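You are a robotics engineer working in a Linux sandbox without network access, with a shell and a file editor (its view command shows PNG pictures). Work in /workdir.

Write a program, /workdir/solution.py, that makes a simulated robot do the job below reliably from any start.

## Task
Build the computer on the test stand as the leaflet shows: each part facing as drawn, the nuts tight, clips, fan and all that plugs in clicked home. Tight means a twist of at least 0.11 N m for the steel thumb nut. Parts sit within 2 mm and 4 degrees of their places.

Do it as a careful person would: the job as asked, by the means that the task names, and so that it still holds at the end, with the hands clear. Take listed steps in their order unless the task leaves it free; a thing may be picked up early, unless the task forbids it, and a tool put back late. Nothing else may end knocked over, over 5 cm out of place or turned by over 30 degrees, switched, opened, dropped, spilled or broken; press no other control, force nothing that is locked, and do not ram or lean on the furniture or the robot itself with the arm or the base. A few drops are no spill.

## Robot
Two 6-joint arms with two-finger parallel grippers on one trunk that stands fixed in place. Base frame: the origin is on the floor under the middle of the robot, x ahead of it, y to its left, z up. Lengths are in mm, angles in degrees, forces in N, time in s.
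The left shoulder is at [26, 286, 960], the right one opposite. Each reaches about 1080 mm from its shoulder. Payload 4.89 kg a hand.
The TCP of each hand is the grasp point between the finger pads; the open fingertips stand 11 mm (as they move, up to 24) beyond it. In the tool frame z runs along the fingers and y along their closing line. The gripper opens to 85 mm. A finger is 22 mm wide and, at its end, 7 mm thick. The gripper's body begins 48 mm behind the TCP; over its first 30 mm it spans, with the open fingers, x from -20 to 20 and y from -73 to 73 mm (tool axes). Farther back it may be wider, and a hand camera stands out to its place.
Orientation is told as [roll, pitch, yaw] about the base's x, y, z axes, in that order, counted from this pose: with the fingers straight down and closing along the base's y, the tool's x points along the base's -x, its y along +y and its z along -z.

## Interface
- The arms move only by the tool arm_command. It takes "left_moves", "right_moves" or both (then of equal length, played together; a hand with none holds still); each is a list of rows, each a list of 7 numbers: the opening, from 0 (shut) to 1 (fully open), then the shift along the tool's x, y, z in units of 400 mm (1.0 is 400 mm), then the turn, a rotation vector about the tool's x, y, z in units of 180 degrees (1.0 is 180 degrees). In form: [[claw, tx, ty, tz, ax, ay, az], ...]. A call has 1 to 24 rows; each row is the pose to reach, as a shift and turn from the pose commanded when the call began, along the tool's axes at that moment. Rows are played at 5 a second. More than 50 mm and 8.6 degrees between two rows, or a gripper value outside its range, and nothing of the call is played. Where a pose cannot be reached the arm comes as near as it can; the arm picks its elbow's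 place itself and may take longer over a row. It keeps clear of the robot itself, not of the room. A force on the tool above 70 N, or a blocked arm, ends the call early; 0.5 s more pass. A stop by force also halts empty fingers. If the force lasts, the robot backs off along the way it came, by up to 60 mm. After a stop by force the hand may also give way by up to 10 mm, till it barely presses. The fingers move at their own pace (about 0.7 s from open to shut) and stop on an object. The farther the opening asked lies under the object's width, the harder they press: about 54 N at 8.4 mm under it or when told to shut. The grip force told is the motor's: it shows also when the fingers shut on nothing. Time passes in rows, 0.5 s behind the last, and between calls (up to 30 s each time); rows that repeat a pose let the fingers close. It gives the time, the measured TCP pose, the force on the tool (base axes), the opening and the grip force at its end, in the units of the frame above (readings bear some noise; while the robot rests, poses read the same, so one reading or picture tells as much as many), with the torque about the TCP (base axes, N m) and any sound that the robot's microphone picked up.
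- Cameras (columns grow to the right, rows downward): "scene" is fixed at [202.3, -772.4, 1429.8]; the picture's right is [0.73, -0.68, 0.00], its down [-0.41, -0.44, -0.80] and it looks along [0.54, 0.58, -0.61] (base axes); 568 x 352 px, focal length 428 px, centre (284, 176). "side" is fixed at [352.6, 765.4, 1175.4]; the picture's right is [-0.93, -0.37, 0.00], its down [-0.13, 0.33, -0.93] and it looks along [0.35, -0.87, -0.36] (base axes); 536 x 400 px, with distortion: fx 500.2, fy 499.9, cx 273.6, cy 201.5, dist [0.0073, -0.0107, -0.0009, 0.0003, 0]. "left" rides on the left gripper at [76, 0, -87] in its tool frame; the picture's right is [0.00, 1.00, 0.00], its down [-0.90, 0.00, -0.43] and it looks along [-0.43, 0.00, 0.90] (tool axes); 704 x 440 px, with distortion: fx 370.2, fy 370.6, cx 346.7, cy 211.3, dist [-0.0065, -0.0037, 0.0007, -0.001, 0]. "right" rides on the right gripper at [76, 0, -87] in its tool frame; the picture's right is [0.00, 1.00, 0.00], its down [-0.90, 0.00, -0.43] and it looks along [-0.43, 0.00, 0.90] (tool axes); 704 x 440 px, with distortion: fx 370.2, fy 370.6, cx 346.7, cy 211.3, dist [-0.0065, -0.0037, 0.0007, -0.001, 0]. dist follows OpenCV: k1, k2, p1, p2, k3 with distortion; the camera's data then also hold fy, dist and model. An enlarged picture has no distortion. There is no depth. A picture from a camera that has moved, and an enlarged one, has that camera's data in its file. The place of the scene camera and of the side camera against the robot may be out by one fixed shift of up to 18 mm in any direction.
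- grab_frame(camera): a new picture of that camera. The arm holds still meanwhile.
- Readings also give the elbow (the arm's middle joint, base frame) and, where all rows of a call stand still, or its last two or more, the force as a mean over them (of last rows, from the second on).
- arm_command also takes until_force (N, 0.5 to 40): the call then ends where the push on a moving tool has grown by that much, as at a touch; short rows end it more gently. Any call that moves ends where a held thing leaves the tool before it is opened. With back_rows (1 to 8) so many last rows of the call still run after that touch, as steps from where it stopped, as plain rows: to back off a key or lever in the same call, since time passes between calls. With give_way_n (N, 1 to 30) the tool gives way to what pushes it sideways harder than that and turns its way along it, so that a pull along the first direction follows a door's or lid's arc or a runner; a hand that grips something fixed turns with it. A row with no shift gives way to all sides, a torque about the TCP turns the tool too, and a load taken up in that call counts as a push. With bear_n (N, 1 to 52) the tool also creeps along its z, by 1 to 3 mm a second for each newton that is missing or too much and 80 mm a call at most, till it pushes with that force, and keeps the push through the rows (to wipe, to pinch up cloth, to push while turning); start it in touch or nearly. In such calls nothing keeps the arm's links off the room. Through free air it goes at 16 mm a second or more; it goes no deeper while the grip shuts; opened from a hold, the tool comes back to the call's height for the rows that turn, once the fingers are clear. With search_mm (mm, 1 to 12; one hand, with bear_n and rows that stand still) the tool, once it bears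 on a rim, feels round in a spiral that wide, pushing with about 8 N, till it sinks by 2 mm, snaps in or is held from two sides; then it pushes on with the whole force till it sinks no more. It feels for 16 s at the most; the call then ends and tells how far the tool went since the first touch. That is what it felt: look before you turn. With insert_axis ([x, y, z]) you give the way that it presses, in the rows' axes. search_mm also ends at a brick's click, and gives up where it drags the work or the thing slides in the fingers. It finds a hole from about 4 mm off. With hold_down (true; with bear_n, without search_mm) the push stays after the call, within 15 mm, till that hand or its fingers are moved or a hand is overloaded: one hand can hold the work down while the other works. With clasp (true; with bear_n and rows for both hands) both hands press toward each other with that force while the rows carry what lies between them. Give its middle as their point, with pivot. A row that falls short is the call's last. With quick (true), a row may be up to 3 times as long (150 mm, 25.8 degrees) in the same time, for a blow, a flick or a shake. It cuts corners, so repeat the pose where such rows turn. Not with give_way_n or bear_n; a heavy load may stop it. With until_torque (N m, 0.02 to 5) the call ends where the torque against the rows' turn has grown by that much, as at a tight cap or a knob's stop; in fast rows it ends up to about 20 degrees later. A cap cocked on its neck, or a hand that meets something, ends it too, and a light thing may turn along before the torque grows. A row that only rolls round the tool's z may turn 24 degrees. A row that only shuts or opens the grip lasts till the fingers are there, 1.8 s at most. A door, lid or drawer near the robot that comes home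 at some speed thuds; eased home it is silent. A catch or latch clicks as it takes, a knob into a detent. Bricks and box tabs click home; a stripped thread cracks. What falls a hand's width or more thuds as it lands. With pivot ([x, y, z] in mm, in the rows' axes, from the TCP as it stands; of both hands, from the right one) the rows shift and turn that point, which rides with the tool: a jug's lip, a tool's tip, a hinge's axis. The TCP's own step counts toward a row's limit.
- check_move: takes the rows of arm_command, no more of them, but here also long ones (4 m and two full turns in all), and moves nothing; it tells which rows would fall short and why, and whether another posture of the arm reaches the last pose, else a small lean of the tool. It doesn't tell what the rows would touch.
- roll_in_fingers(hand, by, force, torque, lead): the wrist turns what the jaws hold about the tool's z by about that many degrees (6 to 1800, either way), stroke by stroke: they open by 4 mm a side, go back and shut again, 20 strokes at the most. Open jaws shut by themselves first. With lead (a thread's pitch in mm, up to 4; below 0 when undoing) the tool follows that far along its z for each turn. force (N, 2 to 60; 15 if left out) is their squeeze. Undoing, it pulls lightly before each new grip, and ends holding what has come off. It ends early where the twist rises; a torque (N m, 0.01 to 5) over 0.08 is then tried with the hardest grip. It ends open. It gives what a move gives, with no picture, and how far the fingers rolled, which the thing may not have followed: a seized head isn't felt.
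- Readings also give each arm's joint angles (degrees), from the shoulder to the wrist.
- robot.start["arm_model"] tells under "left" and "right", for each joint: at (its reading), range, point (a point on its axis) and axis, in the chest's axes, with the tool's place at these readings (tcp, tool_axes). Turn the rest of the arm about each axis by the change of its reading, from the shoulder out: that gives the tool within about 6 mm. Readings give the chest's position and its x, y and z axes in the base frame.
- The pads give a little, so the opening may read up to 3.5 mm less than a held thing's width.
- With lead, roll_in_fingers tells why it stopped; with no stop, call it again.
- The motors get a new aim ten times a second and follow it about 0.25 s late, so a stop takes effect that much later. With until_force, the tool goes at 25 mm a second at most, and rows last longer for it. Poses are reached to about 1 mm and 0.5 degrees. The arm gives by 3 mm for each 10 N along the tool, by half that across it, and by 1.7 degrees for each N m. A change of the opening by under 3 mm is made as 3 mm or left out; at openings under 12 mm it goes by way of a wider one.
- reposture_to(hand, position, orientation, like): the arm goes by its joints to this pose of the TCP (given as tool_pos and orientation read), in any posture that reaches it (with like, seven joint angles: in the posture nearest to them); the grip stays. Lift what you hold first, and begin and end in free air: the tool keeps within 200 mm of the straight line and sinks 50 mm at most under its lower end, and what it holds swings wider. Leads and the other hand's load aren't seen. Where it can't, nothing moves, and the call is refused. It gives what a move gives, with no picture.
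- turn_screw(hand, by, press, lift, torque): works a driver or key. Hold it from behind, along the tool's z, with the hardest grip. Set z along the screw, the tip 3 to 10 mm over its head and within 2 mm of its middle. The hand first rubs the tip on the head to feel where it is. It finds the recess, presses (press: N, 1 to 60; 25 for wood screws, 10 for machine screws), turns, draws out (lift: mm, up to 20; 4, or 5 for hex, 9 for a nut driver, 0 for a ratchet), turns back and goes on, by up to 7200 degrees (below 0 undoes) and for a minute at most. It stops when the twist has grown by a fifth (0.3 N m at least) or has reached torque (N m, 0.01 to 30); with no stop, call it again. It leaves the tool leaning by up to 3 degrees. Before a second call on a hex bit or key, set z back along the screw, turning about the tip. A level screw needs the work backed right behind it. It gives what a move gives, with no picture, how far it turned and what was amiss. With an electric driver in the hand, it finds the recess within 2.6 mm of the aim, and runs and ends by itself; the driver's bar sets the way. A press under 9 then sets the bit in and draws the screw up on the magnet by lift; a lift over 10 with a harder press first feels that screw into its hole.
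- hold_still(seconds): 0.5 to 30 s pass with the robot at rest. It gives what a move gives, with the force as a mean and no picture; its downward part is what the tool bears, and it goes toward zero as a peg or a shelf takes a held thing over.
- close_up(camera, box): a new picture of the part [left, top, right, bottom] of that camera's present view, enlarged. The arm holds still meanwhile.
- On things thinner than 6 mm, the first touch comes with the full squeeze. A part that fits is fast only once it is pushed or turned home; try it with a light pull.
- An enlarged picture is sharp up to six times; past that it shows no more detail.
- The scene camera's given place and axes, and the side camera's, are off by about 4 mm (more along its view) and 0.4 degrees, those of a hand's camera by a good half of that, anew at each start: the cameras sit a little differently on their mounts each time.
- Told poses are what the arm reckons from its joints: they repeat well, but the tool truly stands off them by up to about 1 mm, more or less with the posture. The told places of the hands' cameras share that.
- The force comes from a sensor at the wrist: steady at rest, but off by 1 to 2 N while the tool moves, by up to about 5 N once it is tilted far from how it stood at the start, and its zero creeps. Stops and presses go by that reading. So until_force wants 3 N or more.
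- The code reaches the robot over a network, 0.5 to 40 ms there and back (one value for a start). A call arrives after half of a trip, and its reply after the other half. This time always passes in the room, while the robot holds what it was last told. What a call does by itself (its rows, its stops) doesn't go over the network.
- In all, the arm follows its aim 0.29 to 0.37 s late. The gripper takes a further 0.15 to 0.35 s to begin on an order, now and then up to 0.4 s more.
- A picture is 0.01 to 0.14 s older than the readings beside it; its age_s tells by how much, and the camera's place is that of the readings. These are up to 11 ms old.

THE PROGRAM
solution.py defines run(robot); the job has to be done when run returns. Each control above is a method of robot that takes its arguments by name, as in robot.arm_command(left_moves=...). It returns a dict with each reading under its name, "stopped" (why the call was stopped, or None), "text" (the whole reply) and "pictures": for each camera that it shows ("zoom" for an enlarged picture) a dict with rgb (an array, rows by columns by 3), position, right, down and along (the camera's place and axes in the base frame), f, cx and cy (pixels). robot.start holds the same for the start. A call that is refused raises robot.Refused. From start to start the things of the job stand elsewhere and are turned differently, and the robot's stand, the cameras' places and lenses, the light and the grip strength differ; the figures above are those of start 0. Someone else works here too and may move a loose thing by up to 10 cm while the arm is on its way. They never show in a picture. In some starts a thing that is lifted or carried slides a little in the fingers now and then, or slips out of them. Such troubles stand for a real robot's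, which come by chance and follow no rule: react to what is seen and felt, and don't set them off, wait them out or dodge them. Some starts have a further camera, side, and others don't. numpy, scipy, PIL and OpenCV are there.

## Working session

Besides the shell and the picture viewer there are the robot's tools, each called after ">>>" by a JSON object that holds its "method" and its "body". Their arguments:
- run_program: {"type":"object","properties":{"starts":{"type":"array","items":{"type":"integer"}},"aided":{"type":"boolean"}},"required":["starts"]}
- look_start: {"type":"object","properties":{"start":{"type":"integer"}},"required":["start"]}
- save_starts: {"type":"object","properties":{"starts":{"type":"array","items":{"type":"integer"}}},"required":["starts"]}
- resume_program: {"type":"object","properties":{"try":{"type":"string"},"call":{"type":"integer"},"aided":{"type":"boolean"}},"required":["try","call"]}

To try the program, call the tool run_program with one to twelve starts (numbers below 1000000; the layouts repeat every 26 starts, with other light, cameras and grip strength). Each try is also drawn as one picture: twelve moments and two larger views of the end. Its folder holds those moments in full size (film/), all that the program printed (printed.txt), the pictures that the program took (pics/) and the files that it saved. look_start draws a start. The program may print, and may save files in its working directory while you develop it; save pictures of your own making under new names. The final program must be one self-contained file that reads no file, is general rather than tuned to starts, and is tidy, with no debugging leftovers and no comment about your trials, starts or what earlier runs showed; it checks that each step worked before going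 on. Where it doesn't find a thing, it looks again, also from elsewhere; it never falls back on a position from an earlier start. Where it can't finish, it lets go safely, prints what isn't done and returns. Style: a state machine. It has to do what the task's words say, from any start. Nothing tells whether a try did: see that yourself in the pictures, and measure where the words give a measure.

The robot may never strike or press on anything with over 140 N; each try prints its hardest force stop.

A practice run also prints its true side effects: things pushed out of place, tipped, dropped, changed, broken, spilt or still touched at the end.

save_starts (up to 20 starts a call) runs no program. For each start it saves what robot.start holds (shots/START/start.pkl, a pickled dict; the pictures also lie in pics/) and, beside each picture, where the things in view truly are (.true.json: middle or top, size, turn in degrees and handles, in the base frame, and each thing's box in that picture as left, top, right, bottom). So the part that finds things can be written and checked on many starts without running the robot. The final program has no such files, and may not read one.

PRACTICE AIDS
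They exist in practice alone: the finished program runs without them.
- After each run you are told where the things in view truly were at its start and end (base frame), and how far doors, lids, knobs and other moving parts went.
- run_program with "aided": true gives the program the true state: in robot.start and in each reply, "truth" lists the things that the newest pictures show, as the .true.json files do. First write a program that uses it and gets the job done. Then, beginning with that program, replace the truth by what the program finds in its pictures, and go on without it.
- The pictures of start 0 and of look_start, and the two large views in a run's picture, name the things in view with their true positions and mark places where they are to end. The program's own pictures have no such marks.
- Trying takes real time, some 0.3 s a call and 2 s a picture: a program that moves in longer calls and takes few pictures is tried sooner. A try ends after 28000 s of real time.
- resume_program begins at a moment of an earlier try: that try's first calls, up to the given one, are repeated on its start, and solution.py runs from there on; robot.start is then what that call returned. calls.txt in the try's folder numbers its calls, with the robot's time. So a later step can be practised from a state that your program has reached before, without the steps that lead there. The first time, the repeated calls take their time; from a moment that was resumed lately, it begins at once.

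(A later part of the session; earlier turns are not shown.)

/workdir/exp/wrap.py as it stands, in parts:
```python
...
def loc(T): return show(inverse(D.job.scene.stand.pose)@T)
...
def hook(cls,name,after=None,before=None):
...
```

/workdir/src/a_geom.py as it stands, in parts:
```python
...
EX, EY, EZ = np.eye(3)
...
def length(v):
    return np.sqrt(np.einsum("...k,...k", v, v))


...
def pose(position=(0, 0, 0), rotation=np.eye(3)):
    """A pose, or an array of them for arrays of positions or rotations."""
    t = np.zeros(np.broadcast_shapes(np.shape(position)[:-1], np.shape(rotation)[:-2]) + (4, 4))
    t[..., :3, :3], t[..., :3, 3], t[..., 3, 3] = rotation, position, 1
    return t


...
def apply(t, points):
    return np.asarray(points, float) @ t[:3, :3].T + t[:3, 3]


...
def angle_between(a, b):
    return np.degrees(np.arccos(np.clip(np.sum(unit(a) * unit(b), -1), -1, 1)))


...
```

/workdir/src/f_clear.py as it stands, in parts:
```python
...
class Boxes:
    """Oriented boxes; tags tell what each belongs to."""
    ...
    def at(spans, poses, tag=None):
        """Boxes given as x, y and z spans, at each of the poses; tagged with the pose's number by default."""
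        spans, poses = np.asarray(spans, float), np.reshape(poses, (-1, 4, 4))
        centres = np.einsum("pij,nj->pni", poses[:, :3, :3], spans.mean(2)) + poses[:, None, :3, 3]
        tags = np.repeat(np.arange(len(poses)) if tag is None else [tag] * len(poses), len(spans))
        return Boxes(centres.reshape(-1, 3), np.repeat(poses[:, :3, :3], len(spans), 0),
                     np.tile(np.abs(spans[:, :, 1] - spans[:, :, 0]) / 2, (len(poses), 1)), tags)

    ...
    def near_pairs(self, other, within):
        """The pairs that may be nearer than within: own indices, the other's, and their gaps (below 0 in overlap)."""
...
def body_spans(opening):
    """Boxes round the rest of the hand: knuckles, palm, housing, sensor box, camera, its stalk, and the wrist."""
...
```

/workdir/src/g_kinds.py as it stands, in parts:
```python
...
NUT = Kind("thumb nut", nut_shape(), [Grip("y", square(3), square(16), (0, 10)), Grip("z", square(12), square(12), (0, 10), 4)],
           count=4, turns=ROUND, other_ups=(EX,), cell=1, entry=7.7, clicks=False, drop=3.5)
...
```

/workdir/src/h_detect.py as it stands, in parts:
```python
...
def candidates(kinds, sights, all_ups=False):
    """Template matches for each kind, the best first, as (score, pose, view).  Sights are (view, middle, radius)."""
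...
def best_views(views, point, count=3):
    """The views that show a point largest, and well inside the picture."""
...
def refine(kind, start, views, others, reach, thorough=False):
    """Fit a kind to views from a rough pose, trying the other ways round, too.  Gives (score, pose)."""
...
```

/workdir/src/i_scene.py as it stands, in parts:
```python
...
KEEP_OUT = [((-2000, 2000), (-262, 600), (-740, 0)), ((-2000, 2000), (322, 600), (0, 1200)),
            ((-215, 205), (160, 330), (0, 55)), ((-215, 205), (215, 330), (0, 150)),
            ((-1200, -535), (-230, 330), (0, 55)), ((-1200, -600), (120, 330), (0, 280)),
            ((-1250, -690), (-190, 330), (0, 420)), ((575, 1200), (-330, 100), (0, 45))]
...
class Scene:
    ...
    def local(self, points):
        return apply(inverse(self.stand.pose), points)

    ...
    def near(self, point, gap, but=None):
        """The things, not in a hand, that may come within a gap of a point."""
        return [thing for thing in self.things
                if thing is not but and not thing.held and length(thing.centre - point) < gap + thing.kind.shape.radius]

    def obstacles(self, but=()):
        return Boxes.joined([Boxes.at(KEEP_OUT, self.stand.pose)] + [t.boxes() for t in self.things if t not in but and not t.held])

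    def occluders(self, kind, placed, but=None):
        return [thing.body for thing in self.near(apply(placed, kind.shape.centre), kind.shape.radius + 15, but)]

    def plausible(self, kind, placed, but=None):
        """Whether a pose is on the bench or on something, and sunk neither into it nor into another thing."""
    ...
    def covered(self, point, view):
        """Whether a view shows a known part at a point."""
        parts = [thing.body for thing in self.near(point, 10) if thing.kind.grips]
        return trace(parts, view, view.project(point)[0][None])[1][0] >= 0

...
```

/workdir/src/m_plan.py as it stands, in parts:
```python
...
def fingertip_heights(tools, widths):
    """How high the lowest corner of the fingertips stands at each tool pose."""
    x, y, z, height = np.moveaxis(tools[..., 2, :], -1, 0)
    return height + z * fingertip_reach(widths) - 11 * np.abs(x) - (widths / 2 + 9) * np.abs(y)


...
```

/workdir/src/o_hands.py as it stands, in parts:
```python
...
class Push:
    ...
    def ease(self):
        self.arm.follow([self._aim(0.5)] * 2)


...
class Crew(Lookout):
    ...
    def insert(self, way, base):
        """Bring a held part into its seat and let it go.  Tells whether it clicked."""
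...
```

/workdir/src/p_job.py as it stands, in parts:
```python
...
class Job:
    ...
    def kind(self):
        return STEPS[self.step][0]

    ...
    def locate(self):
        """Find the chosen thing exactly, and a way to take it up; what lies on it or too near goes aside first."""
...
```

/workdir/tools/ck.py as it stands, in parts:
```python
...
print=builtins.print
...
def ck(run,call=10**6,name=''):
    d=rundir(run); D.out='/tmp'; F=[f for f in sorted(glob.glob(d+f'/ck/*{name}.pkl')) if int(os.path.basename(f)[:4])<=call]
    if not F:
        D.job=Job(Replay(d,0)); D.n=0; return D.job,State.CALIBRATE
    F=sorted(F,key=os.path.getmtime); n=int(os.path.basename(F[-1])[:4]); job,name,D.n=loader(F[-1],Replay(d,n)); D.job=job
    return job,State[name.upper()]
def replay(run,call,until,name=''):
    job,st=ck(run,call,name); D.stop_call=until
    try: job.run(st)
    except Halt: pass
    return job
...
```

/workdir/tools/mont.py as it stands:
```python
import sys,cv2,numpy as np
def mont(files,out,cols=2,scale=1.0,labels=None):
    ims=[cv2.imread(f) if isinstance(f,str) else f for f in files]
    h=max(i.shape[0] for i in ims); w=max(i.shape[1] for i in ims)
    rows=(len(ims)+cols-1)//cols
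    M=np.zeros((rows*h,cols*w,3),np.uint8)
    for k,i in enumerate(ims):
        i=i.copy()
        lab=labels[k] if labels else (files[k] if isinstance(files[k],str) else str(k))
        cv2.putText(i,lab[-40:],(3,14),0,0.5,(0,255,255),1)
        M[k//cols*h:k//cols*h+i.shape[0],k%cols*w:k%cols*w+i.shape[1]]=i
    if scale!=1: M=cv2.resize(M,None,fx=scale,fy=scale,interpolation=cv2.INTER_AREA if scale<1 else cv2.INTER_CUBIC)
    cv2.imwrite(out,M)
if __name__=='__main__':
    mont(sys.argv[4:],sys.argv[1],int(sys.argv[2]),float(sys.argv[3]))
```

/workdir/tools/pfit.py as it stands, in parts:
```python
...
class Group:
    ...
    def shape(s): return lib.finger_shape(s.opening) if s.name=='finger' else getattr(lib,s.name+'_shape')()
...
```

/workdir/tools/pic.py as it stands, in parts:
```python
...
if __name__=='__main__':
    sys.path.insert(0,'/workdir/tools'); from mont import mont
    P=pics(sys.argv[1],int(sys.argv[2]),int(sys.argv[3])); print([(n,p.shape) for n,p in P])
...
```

```bash
cd /workdir; cat tools/t_plan2.py; ls tools; for r in runs/037_*; do echo == $r; grep -E "relocate .* False|no longer|left the tool|discovered" $r/log.txt | sed -n '3,$p' | cut -c1-135 | head -14; done 2>&1 | head -130
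```

```text
from t_plan import *
def aside(pl,w,o):
    o.pose=pl.way_down(w.arm,w.grasp,w.tool@w.grasp.hold).tool@w.grasp.hold if w.grasp else shifted(o.pose,w.shift)
def deliver(pl,sc,t,seat,out):
    """follows the job's logic with ideal motions"""
    for n in range(5):
        o=sc.lying_on(t)
        if o:
            w=pl.way_aside(o); out.append(f'[cover {o.kind.name[:4]} {txt(w)}]')
            if w: aside(pl,w,o)
        w=pl.way_to_seat(t,seat) or pl.way_aside(t)
        if not w:
            o=sc.nearest_loose(t); w=o and pl.way_aside(o); out.append(f'NONE at{np.round(sc.local(t.centre))}up{np.round(t.pose[2,:3],1)} near {o and o.kind.name[:4]} {txt(w)}')
            if not w: return False
            aside(pl,w,o); continue
        if not w.grasp: out.append(txt(w)); aside(pl,w,t); continue
        out.append(txt(w)+'R'*(not w.grasp.exact)); arm,g=w.arm,w.grasp; t.pose=w.tool@g.hold; t.held=True
        for k in range(4):
            arm.grasp=g; w=pl.way_on(arm,seat); arm.grasp=None
            if w is None: out.append('STUCK'); return False
            if w.arm is not arm: out.append('over '+txt(w)); arm,g=w.arm,w.grasp; continue
            break
        t.held=False; t.pose=w.tool@g.hold
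        if w.seats: out.append('in '+txt(w)); return True
        t.pose=shifted(t.pose,EZ*0); out.append(f'down {txt(w)}{np.round(sc.local(t.centre))}')
    return False
if __name__=='__main__':
  for s in map(int,sys.argv[1:]):
    sc=scene_of(s); B=sc.stand.pose; sc.things=[t for t in sc.things if not t.loose or not(abs(sc.local(t.centre)[0])<205 and sc.local(t.centre)[1]>112)]
    arms=arms_of(s); pl=Planner(sc,arms); res=[]; t0=time.process_time()
    for t in sc.loose_in(Boxes.at([((-128,128),(-108,108),(0,100))],B),sc.of_kind(BOARD)[0]):
        w=pl.way_aside(t)
        if w: aside(pl,w,t)
        if not w or not w.grasp or not w.grasp.exact: res.append(f'aside {t.kind.name[:4]} {txt(w)}')
    board=B@STEPS[0][1]
    for kind,seat in [(BOARD,np.eye(4))]+STEPS[1:]:
        C=[t for t in sc.of_kind(kind) if t.loose]
        if not C: continue
        t=C[0]; out=[]; t1=time.process_time(); ok=deliver(pl,sc,t,board@seat,out); t.held=False
        t.pose=board@seat; t.seat=seat
        if kind is NUT:
            x=min(((round(c),a.name[0],st,round(float(angle_between(T[:3,2],-EZ)))) for a in arms for c,T,st in [pl.strokes(a,t)] if c<999),default=None)
            if x is None or x[2]<45: out.append(f'R strokes {x}')
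        dt=time.process_time()-t1; x=' '.join(out)
        if not ok or 'R' in x or x.count('over')>1 or (x.count('down')>(kind in(CLIP,BEEPER))) or dt>12: res.append(f'{kind.name[:4]}{"" if ok else " FAIL"} ({dt:.0f}s): '+x)
    print(s,f'{time.process_time()-t0:.0f}s',' | '.join(res),flush=True)
base0.py
build.py
ck.py
ed.py
gather.py
groups.py
lg
lib.py
mont.py
ortho.py
pfit.py
pfit_cache.pkl
pic.py
show.py
sum.sh
sv.py
t_cal.py
t_cal2.py
t_dbg.py
t_det.py
t_g.py
t_kin.py
t_leaf.py
t_leaf2.py
t_map.py
t_nut.py
t_nut2.py
t_ortho.py
t_pad.py
t_plan.py
t_plan2.py
t_stand.py
== runs/037_start26
[81]   discovered [] missing []
[141]   discovered [('board rest', 0.73, [-258, -12, 7])] missing []
[412] STOP stopped in row 7 (right hand): the held thing left the tool; the commanded pose is now the measured one
[412] >> insert: the right arm was stopped: stopped in row 7 (right hand): the held thing left the tool; the commanded pose is now the 
[419]   discovered [('thumb nut', 0.86, [-390, -182, 6])] missing []
[824] STOP stopped in row 12 (right hand): the held thing left the tool; the commanded pose is now the measured one
[824] >> pass_over: the right arm was stopped: stopped in row 12 (right hand): the held thing left the tool; the commanded pose is now 
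[830]   discovered [('network card', 0.61, [239, 142, 12])] missing []
[975]   relocate beeper False 0.64 [-152.8   48.6    8.3][101.9 -72.6  76.5] moved [0. 0. 0.] err 
[980]   discovered [('beeper', 0.63, [-144, 102, 7])] missing []
[995]   relocate beeper False 0.67 [-153.2   48.5    7.5][112.4 -79.5  67. ] moved [0. 0. 0.] err 
[1000]   discovered [('beeper', 0.66, [-144, 99, 7])] missing []
[1015]   relocate beeper False 0.58 [-151.5   45.2    7.4][ 32.2 -87.8 148.2] moved [0. 0. 0.] err 
[1020]   discovered [('beeper', 0.61, [-143, 96, 7])] missing []
== runs/037_start27
[81]   discovered [] missing []
[205]   discovered [('board rest', 0.79, [-323, 1, 6])] missing []
[506] STOP stopped in row 10 (right hand): the held thing left the tool; the commanded pose is now the measured one
[506] >> insert: the right arm was stopped: stopped in row 10 (right hand): the held thing left the tool; the commanded pose is now the
[513]   discovered [('thumb nut', 0.71, [-175, -152, 7])] missing []
== runs/037_start28
[81]   discovered [] missing []
[157]   discovered [('board rest', 0.75, [-274, 20, 6])] missing []
== runs/037_start29
[81]   discovered [] missing []
[124] STOP stopped in row 6 (right hand): the held thing left the tool; the commanded pose is now the measured one
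[124] >> put_down: the right arm was stopped: stopped in row 6 (right hand): the held thing left the tool; the commanded pose is now th
[129]   discovered [('thumb nut', 0.81, [-88, -48, 11])] missing []
[189]   discovered [('board rest', 0.68, [-275, 18, 7])] missing []
[265] STOP stopped in row 7 (left hand): the held thing left the tool; the commanded pose is now the measured one
[265] >> pick: the left arm was stopped: stopped in row 7 (left hand): the held thing left the tool; the commanded pose is now the meas
[270]   discovered [('thumb nut', 0.65, [-208, -200, 18])] missing []
[1787] STOP stopped in row 11 (left hand): the held thing left the tool; the commanded pose is now the measured one
[1789] >> tighten: the left arm was stopped: stopped in row 11 (left hand): the held thing left the tool; the commanded pose is now the
== runs/037_start30
[81]   discovered [] missing []
[206]   discovered [('board rest', 0.69, [-274, 19, 6])] missing []
[614] STOP stopped in row 4 (right hand): the held thing left the tool; the commanded pose is now the measured one
[614] >> insert: the right arm was stopped: stopped in row 4 (right hand): the held thing left the tool; the commanded pose is now the 
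[619]   discovered [('storage stick', 0.63, [216, -160, 5])] missing []
[976] STOP stopped in row 4 (right hand): the held thing left the tool; the commanded pose is now the measured one
[976] >> pick: the right arm was stopped: stopped in row 4 (right hand): the held thing left the tool; the commanded pose is now the me
[981]   discovered [('graphics card', 0.57, [294, 173, 8])] missing []
[992] STOP stopped in row 4 (right hand): the held thing left the tool; the commanded pose is now the measured one
[992] >> pick: the right arm was stopped: stopped in row 4 (right hand): the held thing left the tool; the commanded pose is now the me
[997]   discovered [('graphics card', 0.6, [284, 161, 7])] missing []
[1109] >> pick: the coin cell is no longer where it was
[1117] >> pick: the coin cell is no longer where it was
== runs/037_start31
[81]   discovered [] missing []
[124] >> pick: the thumb nut is no longer where it was
[130]   relocate thumb nut False 0.66 [-11.    7.2   5.5][-0.3 -0.5 84.1] moved [0. 0. 0.] err 
[134]   discovered [] missing ['thumb nut']
[172]   discovered [] missing ['thumb nut']
[211]   discovered [] missing ['thumb nut']
[287]   discovered [('board rest', 0.7, [-260, 15, 7]), ('thumb nut', 0.21, [-218, -69, 12])] missing []
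[291]   relocate thumb nut False 0.69 [-206.7  -79.3    0.3][-0.6  1.3 70.4] moved [0. 0. 0.] err 
[295]   relocate thumb nut False 0.69 [-206.7  -79.3    0.3][-0.6  1.3 70.4] moved [0. 0. 0.] err 
[299]   discovered [('thumb nut', 0.42, [-86, -97, 29])] missing []
[304]   relocate thumb nut False 0.42 [ -85.7 -102.3   29.2][177.5 -86.4  93.2] moved [0. 0. 0.] err 
[308]   discovered [('thumb nut', 0.26, [-51, -172, 7])] missing []
[312]   relocate thumb nut False 0.26 [ -51.9 -173.     2. ][ 4.6  6.3 89.8] moved [0. 0. 0.] err 
[317]   discovered [] missing ['thumb nut']
== runs/037_start32
[81]   discovered [] missing []
[172]   discovered [('board rest', 0.93, [-280, 18, 7])] missing []
[849]   relocate power module False 0.58 [302.6 175.4   6.8][ 177.4  -84.5 -103.1] moved [0. 0. 0.] err 
[854]   discovered [('power module', 0.45, [277, 208, 6])] missing []
[869]   relocate power module False 0.56 [303.1 176.2   7.2][ 177.3  -84.4 -103.1] moved [0. 0. 0.] err 
[874]   discovered [('power module', 0.49, [277, 208, 6])] missing []
[889]   relocate power module False 0.55 [302.7 175.5   6.4][ 177.   -84.5 -102.6] moved [0. 0. 0.] err 
[894]   discovered [('power module', 0.46, [277, 208, 6])] missing []
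[909]   relocate power module False 0.56 [302.  175.5   7.4][ 178.2  -84.4 -103.9] moved [0. 0. 0.] err 
[914]   discovered [('power module', 0.48, [277, 208, 6])] missing []
[929]   relocate power module False 0.57 [303.5 175.5   6.7][ 177.6  -84.4 -103.4] moved [0. 0. 0.] err 
[934]   discovered [('power module', 0.5, [277, 208, 6])] missing []
[949]   relocate power module False 0.59 [302.1 176.8   7.1][ 177.4  -84.5 -103.1] moved [0. 0. 0.] err 
[954]   discovered [('power module', 0.49, [277, 208, 6])] missing []
== runs/037_start33
[80]   discovered [] missing []
[111] >> pick: the beeper is no longer where it was
[118]   relocate beeper False 0.72 [-3.6 87.9 11.4][ 105.   -84.6 -118.2] moved [0. 0. 0.] err 
[122]   discovered [('beeper', 0.59, [-85, 27, 11])] missing []
[137]   relocate beeper False 0.53 [-67.1 -15.2  11.8][ 95.8 -75.5  24.4] moved [0. 0. 0.] err 
[141]   discovered [('beeper', 0.51, [-86, 30, 14])] missing []
[155]   relocate beeper False 0.53 [-69.6 -13.2  11.9][ -96.3  -79.9 -145.5] moved [0. 0. 0.] err 
[159]   discovered [('beeper', 0.5, [-86, 32, 14])] missing []
[173]   relocate beeper False 0.52 [-68.1 -10.4  11.8][-103.7  -82.8 -144.7] moved [0. 0. 0.] err 
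[177]   discovered [('beeper', 0.5, [-86, 33, 13])] missing []
[191]   relocate beeper False 0.54 [-68.4  -9.8  11.7][-145.3  -87.9 -106.9] moved [0. 0. 0.] err 
[195]   discovered [('beeper', 0.5, [-86, 34, 13])] missing []
[209]   relocate beeper False 0.52 [-66.7  -7.9  11.6][-125.1  -87.1 -130. ] moved [0. 0. 0.] err 
[213]   discovered [('beeper', 0.6, [-85, 34, 13])] missing []
== runs/037_start35
[78]   discovered [] missing []
[174]   discovered [] missing []
[1017] >> pick: the coin cell is no longer where it was
[1025] >> pick: the coin cell is no longer where it was
== runs/037_start38
[81]   discovered [] missing []
[194]   discovered [('board rest', 0.76, [-282, 7, 6])] missing []
[1052] >> pick: the coin cell is no longer where it was
```

```bash
cd /workdir; export OMP_NUM_THREADS=1; cp -r src old/src_ctx11; cat > /tmp/d31.py <<'E'
import sys; sys.path.insert(0,'/workdir/tools')
from ck import *
S=[]
hook(Scene,'discover',None,lambda sc,sights,*a:S.append(sights))
job=replay('037_start31',126,212)
sc=job.scene; pickle.dump(0,open('/tmp/x','wb'))
for sights in S:
    M=candidates([NUT],sights,True)[NUT]; views=[s[0] for s in sights]
    print(len(sights),len(M),[np.round(sc.local(s[1])[:2]).tolist() for s in sights][:4])
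    M.sort(key=lambda m:-m[0]*(0.4 if sc.covered(m[1][:3,3],m[2]) else 1))
    for k,(s,T,v) in enumerate(M):
        p=sc.local(T[:3,3]); near=length(p[:2]-(50,40))<25
        if k<12 or near:
            c=apply(T,NUT.shape.centre); ch=[v]+best_views([w for w in views if w is not v],c,2); r=refine(NUT,T,ch,sc.occluders(NUT,T),4.5)
            print('  ',k,round(s,2),np.round(p),'flat' if T[2,2]>.5 else 'rim','->',round(r[0],2),loc(r[1]),sc.plausible(NUT,r[1]),'NEAR'*near)
E
python /tmp/d31.py 2>&1 | cut -c1-170 | tail -60
```

```text
[126] LOCATE thumb nut step 0 t=0 cpu=1 
[130]   relocate thumb nut False 0.66 [-11.    7.2   5.5][-0.3 -0.5 84.1] moved [0. 0. 0.] err 
[130] SEARCH  step 0 t=260 cpu=1 
[134]   discovered [] missing ['thumb nut']
[134] CHOOSE  step 0 t=268 cpu=2 
[134] SEARCH  step 0 t=268 cpu=2 
[172]   discovered [] missing ['thumb nut']
[172] CHOOSE  step 0 t=328 cpu=6 
[172] SEARCH  step 0 t=328 cpu=6 
[211]   discovered [] missing ['thumb nut']
[211] CHOOSE  step 0 t=394 cpu=10 
[211] LOCATE beeper step 0 t=394 cpu=10 
[215]   relocate beeper True 0.63 [ 61.7 -18.5  11.1][115.3 -89.3 -37.7] moved [-0.5  0.4  0.8] err 
[215]   way_aside r10/t0/w12 in part [-21.6   0.   11.7][180. -90.   0.] 0.5s
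[215] PICK beeper step 0 t=405 cpu=11 
2 38 [[-11.0, 7.0], [-11.0, 7.0]]
Traceback (most recent call last):
  File "/tmp/d31.py", line 15, in <module>
    print('  ',k,round(s,2),np.round(p),'flat' if T[2,2]>.5 else 'rim','->',round(r[0],2),loc(r[1]),sc.plausible(NUT,r[1]),'NEAR'*near)
                                                                                                                           ~~~~~~^~~~~
TypeError: can't multiply sequence by non-int of type 'numpy.bool'
```

```bash
cd /workdir; cat src/k_travel.py; cat tools/t_plan.py | head -40
```

```text
# ----------------------------------------------------------------------------
# Travel through free air.
# ----------------------------------------------------------------------------

TRAVEL_GAP = 12.0
CRUISE_HEIGHT = 62.0
HOME_SWING = -20.0

# Routes to try: the height over the cruise's, how far the hand backs off at either end, and whether it goes by its home.
ROUTES = ([(height, (0, 0), False) for height in (0, 18, 36, 60, 100)]
          + [(height, retreats, False) for height in (18, 100) for retreats in ((0, 70), (70, 0), (70, 70), (150, 0), (0, 150))]
          + [(height, retreats, by_home) for by_home in (False, True) for height in (160, 250, 60) for retreats in ((0, 0), (70, 70))])


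def home_posture(swing=HOME_SWING):
    """Drawn back and high, with the camera on the bench; swing turns the arm inward."""
    return vec(swing, -20, 100, 92, 90, 0)


def postures_between(kinematics, start, goal, step=40.0):
    """Postures from start (left out) to goal, so close together that each is one row."""
    count = max(1, math.ceil(np.abs(goal - start).max() / 12))
    while True:
        postures = np.linspace(start, goal, count + 1)
        tools = kinematics.forward(postures)
        shifts, turns = distance(tools[:-1], tools[1:])
        excess = max(shifts.max() / step, turns.max() / 8)
        if excess <= 1:
            return postures[1:]
        count = math.ceil(count * excess)


def climb(arm, tool, retreat, height):
    """Postures from a tool pose back along the fingers, then upward and as near the shoulder as reach demands; or None."""
    back = unit((arm.kinematics.base - tool[:3, 3]) * (1, 1, 0))
    first = backed(tool, np.linspace(0, retreat, math.ceil(retreat / 25) + 1)[:, None])
    height = max(height - (first[-1, 2, 3] - tool[2, 3]), 0)
    shares = np.linspace(0, 1, math.ceil(height / 25) + 1)[1:, None]
    for pull in (0, 0.2, 0.5, 1.0):
        postures = arm.kinematics.solve(np.concatenate([first, shifted(first[-1], height * (shares * EZ + shares ** 2 * pull * back))]))
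        if np.all(arm.kinematics.margin(postures[1:]) > 1):
            return postures
    return None


def find_route(arm, goal, opening, obstacles, level):
    """The lowest clear route to a tool pose, as rows of tool poses, or None.

    But for short hops the hand first rises over all that may lie unseen on the bench.
    """
    kinematics, tools = arm.kinematics, np.array([arm.aim, goal])
    ends = kinematics.solve(tools)
    if np.isnan(ends).any() or kinematics.margin(ends[1]) < 1:
        return None
    boxes = arm.boxes(ends, opening, arm.grasp)
    end_gaps = boxes.gaps(obstacles, TRAVEL_GAP)
    if end_gaps[1] < 0.3:
        return None
    lowest = np.array([(boxes.centres - boxes.extents)[boxes.tags == k, 2].min() for k in (0, 1)]) - level
    shift, turn = distance(*tools)
    home = home_posture(ends[:, 0].mean()) + vec(0, 12, 0, 0, 0, ends[:, 5].mean())
    tried = set()
    for cruise, retreats, by_home in [(-np.inf, (0, 0), False)] * int(shift < 70 and turn < 20) + ROUTES:
        heights = np.maximum(CRUISE_HEIGHT + cruise - lowest, 0)
        if (*heights, retreats, by_home) in tried:
            continue
        tried.add((*heights, retreats, by_home))
        up, down = (climb(arm, *end) for end in zip(tools, retreats, heights))
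        if up is None or down is None:
            continue
        stops = [up[-1]] + [home] * by_home + [down[-1]]
        across = [postures_between(kinematics, a, b) for a, b in zip(stops, stops[1:])]
        path = np.vstack([up, up[-1:], *across, down[::-1]])
        fine = np.vstack([path, (path[1:] + path[:-1]) / 2])
        rows = kinematics.forward(fine)
        needed = np.min([gap - 1 + 0.2 * np.maximum(distance(rows, tool)[0] - 50, 0) for gap, tool in zip(end_gaps, tools)], axis=0)
        shifts, turns = distance(rows[:len(path) - 1], rows[1:len(path)])
        if shifts.max() < 49 and turns.max() < 8.5 and np.all(
                arm.boxes(fine, opening, arm.grasp).gaps(obstacles, TRAVEL_GAP) >= np.minimum(needed, TRAVEL_GAP)):
            return list(rows[1:len(path)])
    return None


def sight_lines(eye, points):
    """Thin boxes from an eye to just short of each point, tagged by point."""
    spans = np.asarray(points) - eye
    halves = np.column_stack([np.full((len(spans), 2), 0.5), length(spans) / 2 - 3])
    return Boxes(eye + unit(spans) * halves[:, 2:], frame_zy(spans, vec(0.6, 0.8, 0)), halves, np.arange(len(spans)))


def eye_at(point, tilt, azimuth, range_mm):
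    return point + range_mm * (EZ * math.cos(math.radians(tilt)) + direction(azimuth) * math.sin(math.radians(tilt)))


def viewpoints(arm, eye, point):
    """Tool poses with the camera at an eye and a point just above its fingers in the picture, the handiest first."""
    cameras = pose(eye, frame_zy(point - eye, direction(np.arange(0, 360, 15)) + 1e-3 * EZ) @ rot(EX, -7))
    tools = cameras @ inverse(arm.mount)
    postures = arm.kinematics.solve(tools)
    costs = (0.3 * np.abs(postures - arm.posture).max(1) + np.abs(postures[:, 4] - 90) + 0.2 * np.abs(postures[:, 5])
             + angle_between(tools[:, :3, 2], -EZ))
    usable = np.flatnonzero(arm.kinematics.margin(postures) >= JOINT_MARGIN)
    return tools[usable[np.argsort(costs[usable])]]
from lib import *
import os
class R: pass
K={k.name:k for k in PARTS+FIXTURES}
def arms_of(s):
    r=R(); r.start=pickle.load(open(f'/workdir/shots/{s}/start.pkl','rb')); return [Arm(r,n) for n in('left','right')]
def txt(w): return 'NONE' if w is None else f"{w.arm.name[0]}{w.cost:.0f}/t{angle_between(w.tool[:3,2],-EZ):.0f}"+(f"/w{w.grasp.width:.0f}" if w.grasp else f" drag{w.shift[:2].round()}")
import json,glob
def truth_of(s): return [t for f in glob.glob(f'/workdir/shots/{s}/pics/*.true.json') for t in json.load(open(f)) if 'centre' in t]
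def scene_of(s):
    B,T=pickle.load(open(f'/workdir/v/scene{s}.pkl','rb')); sc=Scene(B); sc.things+=[Thing(K[n],p,q) for n,p,q in T if n in K]; TR=truth_of(s)
    st=[t for t in TR if 'stand' in t['name']]
    for t in sc.things:
        if t.loose:
            up=t.kind.side_up(t.pose); R_=rot_between(t.pose[:3,:3]@up,EZ); c=t.centre
            m=[x for x in TR if t.kind.name.split()[-1] in x['name'] and length((c-x['centre'])[:2])<14]; t.m=m[0] if m else None
            flat=angle_between(t.pose[:3,:3]@up,EZ)<(28 if t.kind in(STICK,NUT,COOLER,BOARD) else 14)
            if flat and (up[2]<.9 or t.kind not in(MEMORY,CELL,GRAPHICS,NETWORK,DIAGNOSTIC,PROCESSOR)) and t.kind is not BOARD:
                if angle_between(t.pose[:3,:3]@up,EZ)<8 and t.kind in(POWER,NETWORK,DIAGNOSTIC,GRAPHICS,BEEPER): R_=np.eye(3)
                p=pose(c-R_@t.pose[:3,:3]@t.kind.shape.centre,R_@t.pose[:3,:3]); low=apply(p,t.kind.shape.vertices)[:,2].min()-sc.level
                x,y,_=sc.local(c); g=0
                if abs(x)<125 and abs(y)<104: g=6
                for h in sc.things:
                    if h.kind in(RACK,BLOCK):
                        q=apply(inverse(h.pose),c); sp=h.kind.shape.spans[0]
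                        if abs(q[0])<sp[0][1] and abs(q[1])<sp[1][1]: g=sp[2][1]
                t.pose=shifted(p,EZ*(g-low)) if low<g+6 else p
            if t.kind is BOARD:
                p=pose(c-R_@t.pose[:3,:3]@t.kind.shape.centre,R_@t.pose[:3,:3]); t.pose=shifted(p,EZ*(sc.level+29-apply(p,t.kind.shape.centre)[2]))
    return sc
if __name__=='__main__':
  for s in map(int,sys.argv[1:]):
    sc=scene_of(s); B=sc.stand.pose
    arms=arms_of(s); pl=Planner(sc,arms); out=[]; t0=time.process_time()
    def aside(t):
        w=pl.way_aside(t); out.append(f'[aside {t.kind.name[:4]} {txt(w)}'+('' if w else f' {np.round(sc.local(t.centre))}')+']')
        if w: t.pose=pl.way_down(w.arm,w.grasp,w.tool@w.grasp.hold).tool@w.grasp.hold
        return w
    for t in sc.loose_in(Boxes.at([((-128,128),(-108,108),(0,100))],B),sc.of_kind(BOARD)[0]): aside(t)
    board=B@STEPS[0][1]
```

```bash
cd /workdir; export OMP_NUM_THREADS=1; sed -i "s/'NEAR'\*near/'NEAR'*int(near)/" /tmp/d31.py; python /tmp/d31.py 2>&1 | cut -c1-170 | grep -v "^\["; python tools/mont.py v/a.png 1 1.0 runs/037_start31/o/0134*search*
```

```text
2 38 [[-11.0, 7.0], [-11.0, 7.0]]
   0 0.58 [ 11. 146.  14.] rim -> 0.29 [ 11.9 144.   22.8][ 178.5  -65.7 -114.2] False 
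   1 0.56 [  8. 146.  14.] rim -> 0.28 [  8.6 143.6  21.2][163.8 -79.2 -11.4] False 
   2 0.53 [-106.   93.   14.] rim -> 0.19 [-106.7   94.7   11.4][-125.5  -80.9  126.8] True 
   3 0.52 [-116.   98.   14.] rim -> 0.14 [-115.3   95.    17.9][ 15.1 -80.3  76.5] True 
   4 0.47 [101. -79.  14.] rim -> 0.14 [103.8 -79.4   8.7][ 177.7  -85.5 -105.5] False 
   5 0.47 [  3. 152.  14.] rim -> 0.19 [  3.8 148.8  15.6][124.7 -88.9 -65. ] False 
   6 0.46 [-11. 144.  14.] rim -> 0.15 [-13.5 145.9  11.1][-147.3  -83.8   40.1] False 
   7 0.45 [-133.  -34.   14.] rim -> 0.11 [-133.7  -30.    16. ][168.9 -80.6  11.6] True 
   8 0.45 [-23. 144.  14.] rim -> 0.23 [-21.  143.8  13.3][   5.5  -71.2 -114.8] False 
   9 0.45 [  7. 148.   6.] flat -> 0.26 [  7.8 145.3  13. ][-1.4  8.  91.8] False 
   10 0.43 [49. 39.  6.] flat -> 0.47 [50.1 38.5  6.7][-5.9  9.7 90.5] True NEAR
   11 0.43 [ -6. 149.  14.] rim -> 0.13 [ -4.1 146.5  24.1][ 176.2  -74.6 -111.5] False 
18 356 [[-400.0, -175.0], [-400.0, -5.0], [-400.0, 165.0], [-250.0, 165.0]]
   0 0.75 [-211.  194.   14.] rim -> 0.22 [-212.3  196.9    9.2][128.4 -87.1  56.2] False 
   1 0.66 [-167.  145.   14.] rim -> 0.16 [-166.6  148.5    7.7][  22.6  -82.  -110.7] False 
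   2 0.66 [-156.  179.   14.] rim -> 0.18 [-158.1  179.2   15. ][-21.5 -82.7 -69.8] False 
   3 0.64 [-205.  195.    6.] flat -> 0.21 [-204.6  195.4    6.8][ 2.1 -7.4 94. ] False 
   4 0.62 [-198.  242.   14.] rim -> 0.16 [-199.5  245.3   12.6][-136.4  -82.1   15. ] False 
   5 0.62 [ 342. -180.   14.] rim -> 0.29 [ 337.3 -180.1    4.6][ 25.6 -67.9  27. ] False 
   6 0.6 [-184.  236.   14.] rim -> 0.19 [-183.4  237.    12.9][  -4.4  -82.9 -110.1] False 
   7 0.57 [114. -90.  14.] rim -> 0.13 [113.2 -89.8   6.9][ -18.   -77.4 -104. ] True 
   8 0.55 [-167.  154.    6.] flat -> 0.22 [-168.9  154.     2.4][12.1 10.3 86.9] False 
   9 0.54 [-202.  109.   14.] rim -> 0.03 [-200.4  109.6   16.1][163.7 -78.3 -66.9] True 
   10 0.53 [121. -89.  14.] rim -> 0.15 [118.  -89.9  13.9][177.1 -80.7  76.9] True 
   11 0.51 [49. 40.  6.] flat -> 0.41 [49.8 39.   6. ][-1.8  2.9 88.1] True NEAR
18 336 [[-500.0, -175.0], [-500.0, -5.0], [-500.0, 165.0], [-350.0, 165.0]]
   0 0.76 [-607. -178.   14.] rim -> 0.19 [-607.3 -173.9    7.9][ -23.1  -83.8 -169.4] False 
   1 0.72 [-609. -155.   14.] rim -> 0.38 [-609.1 -146.7   -2.7][-87.6 -80.7 -19.1] False 
   2 0.7 [-625. -144.   14.] rim -> 0.36 [-623.6 -140.2    6.4][ 30.4 -85.1 143. ] False 
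   3 0.67 [-598. -140.   14.] rim -> 0.46 [-597.8 -146.8   37.7][   1.3  -72.2 -103. ] False 
   4 0.61 [166. 239.  14.] rim -> 0.14 [168.  235.7  22. ][ 28.5 -83.1 117.4] False 
   5 0.61 [-113.   93.   14.] rim -> 0.13 [-110.7   93.8   12.4][ -0.5 -85.8  94.2] True 
   6 0.59 [157. 177.  14.] rim -> 0.18 [156.4 176.1  18.4][  48.4  -84.7 -138.9] False 
   7 0.59 [156. 139.  14.] rim -> 0.17 [158.1 138.4  14.9][-65.2 -83.5 158.3] True 
   8 0.58 [111.  86.  14.] rim -> 0.18 [109.5  89.9   7.1][  80.7  -86.  -171.2] True 
   9 0.58 [48. 40.  6.] flat -> 0.5 [48.6 39.6  7.3][ 0.8  0.5 90.5] True NEAR
   10 0.58 [-607. -147.    6.] flat -> 0.23 [-607.5 -142.8  -10.5][-0.3  6.2 88.2] False 
   11 0.57 [112. -92.  14.] rim -> 0.11 [110.8 -92.7  12.5][-69.2 -83.6 -39.7] True 
   38 0.4 [50. 40.  6.] flat -> 0.5 [48.5 39.6  7.3][ 1.2  0.5 90.7] True NEAR
```

View /workdir/v/a.png

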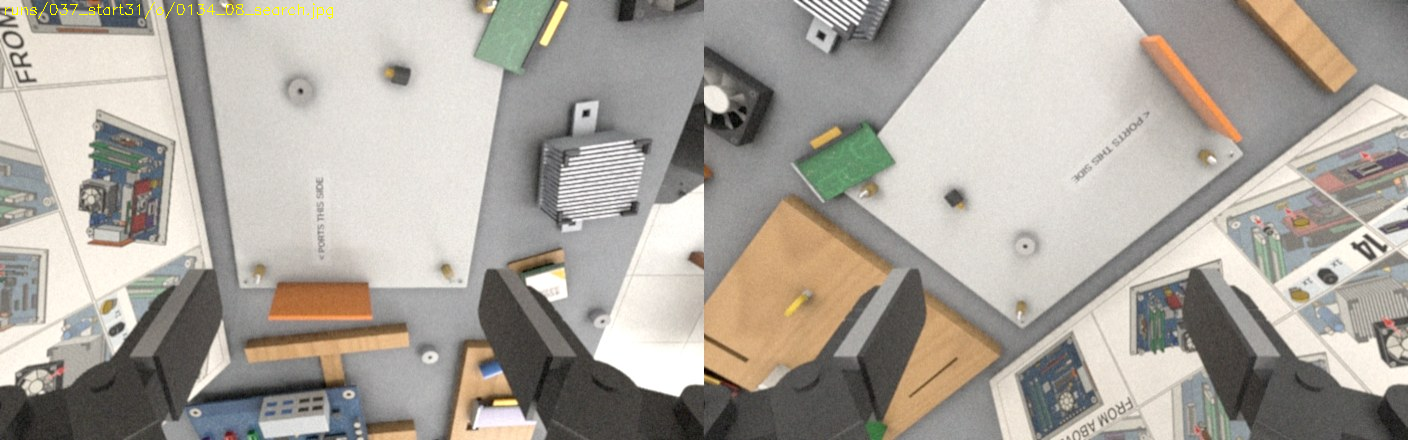

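```bash
cd /workdir; export OMP_NUM_THREADS=1; cat > /tmp/why2.py <<'E'
import sys; sys.path.insert(0,'/workdir/tools')
from ck import *
job,st=ck('037_start32',839,'locate'); th=job.thing; job.crew.locate(th); sc=job.scene; arm=job.arms[1]
print([(t.kind.name,np.round(sc.local(t.centre)).tolist()) for t in sc.near(th.centre,150)])
g=th.kind.grasps; tools=th.pose@g.tools; tip=fingertip_heights(tools,g.widths)-sc.level; e=arm.kinematics.ease(tools)
m=(tip>-1.5)&(e>2)&(angle_between(tools[:,:3,2],-EZ)<70); print(m.sum())
names=['keep%d'%k for k in range(len(KEEP_OUT))]+[t.kind.name for t in sc.things if t is not th for _ in t.kind.shape.hull]
ob=sc.obstacles([th]); seen=set()
for k in np.flatnonzero(m):
    B=Boxes.at(body_spans(g.widths[k]+6),tools[k]); i,j,gap=B.near_pairs(ob,4)
    key=(g.widths[k],round(angle_between(tools[k,:3,2],-EZ)),tools[k,2,0]>0)
    if key not in seen: seen.add(key); print(key,'tip %.1f ease %.0f'%(tip[k],e[k]),[(int(a),names[b],round(c)) for a,b,c in zip(i,j,gap) if c<4])
E
python /tmp/why2.py 2>&1 | cut -c1-220 | grep -v "^\[8"; python - <<'E'
import sys; sys.path.insert(0,'/workdir/tools')
from mont import mont
import glob
mont(['/workdir/start0/pics/000_scene.png','/workdir/start0/pics/000_side.png'],'/workdir/v/a.png',2,1.2)
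E
```

```text
[('leaflet', [-7.0, 208.0, 130.0]), ('rack', [275.0, -7.0, 7.0]), ('power module', [277.0, 208.0, 5.0])]
232
(np.float64(52.2), 66, np.False_) tip 3.3 ease 28 [(1, 'keep2', -8), (2, 'keep2', -17), (2, 'leaflet', -20), (5, 'keep0', -37), (5, 'rack', -16), (6, 'keep0', 0), (6, 'rack', -14)]
(np.float64(52.2), 56, np.False_) tip 3.7 ease 29 [(1, 'keep2', -4), (1, 'keep3', 3), (2, 'keep2', -17), (2, 'leaflet', -17), (5, 'keep0', -13), (5, 'rack', -27)]
(np.float64(52.2), 56, np.True_) tip 1.9 ease 2 [(0, 'keep2', -9), (2, 'keep2', -17), (2, 'leaflet', -19)]
(np.float64(52.2), 46, np.False_) tip 3.4 ease 27 [(1, 'keep2', -3), (1, 'keep3', 3), (2, 'keep2', -14), (2, 'keep3', -2), (2, 'leaflet', -15), (5, 'rack', -3)]
(np.float64(52.2), 46, np.True_) tip 3.4 ease 3 [(0, 'keep2', -3), (0, 'keep3', 3), (2, 'keep2', -14), (2, 'keep3', -2), (2, 'leaflet', -15)]
(np.float64(52.2), 36, np.False_) tip 3.6 ease 18 [(1, 'keep2', -2), (1, 'keep3', 3), (2, 'keep2', -9), (2, 'keep3', -2), (2, 'leaflet', -12)]
(np.float64(52.2), 36, np.True_) tip 3.6 ease 4 [(0, 'keep2', -2), (0, 'keep3', 3), (2, 'keep2', -9), (2, 'keep3', -2), (2, 'leaflet', -12)]
(np.float64(52.2), 26, np.False_) tip 3.5 ease 6 [(1, 'keep2', -3), (1, 'keep3', 3), (2, 'keep2', -2), (2, 'keep3', -2), (2, 'leaflet', -11)]
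(np.float64(52.2), 26, np.True_) tip 3.5 ease 5 [(0, 'keep2', -3), (0, 'keep3', 3), (2, 'keep2', -2), (2, 'keep3', -2), (2, 'leaflet', -11)]
```

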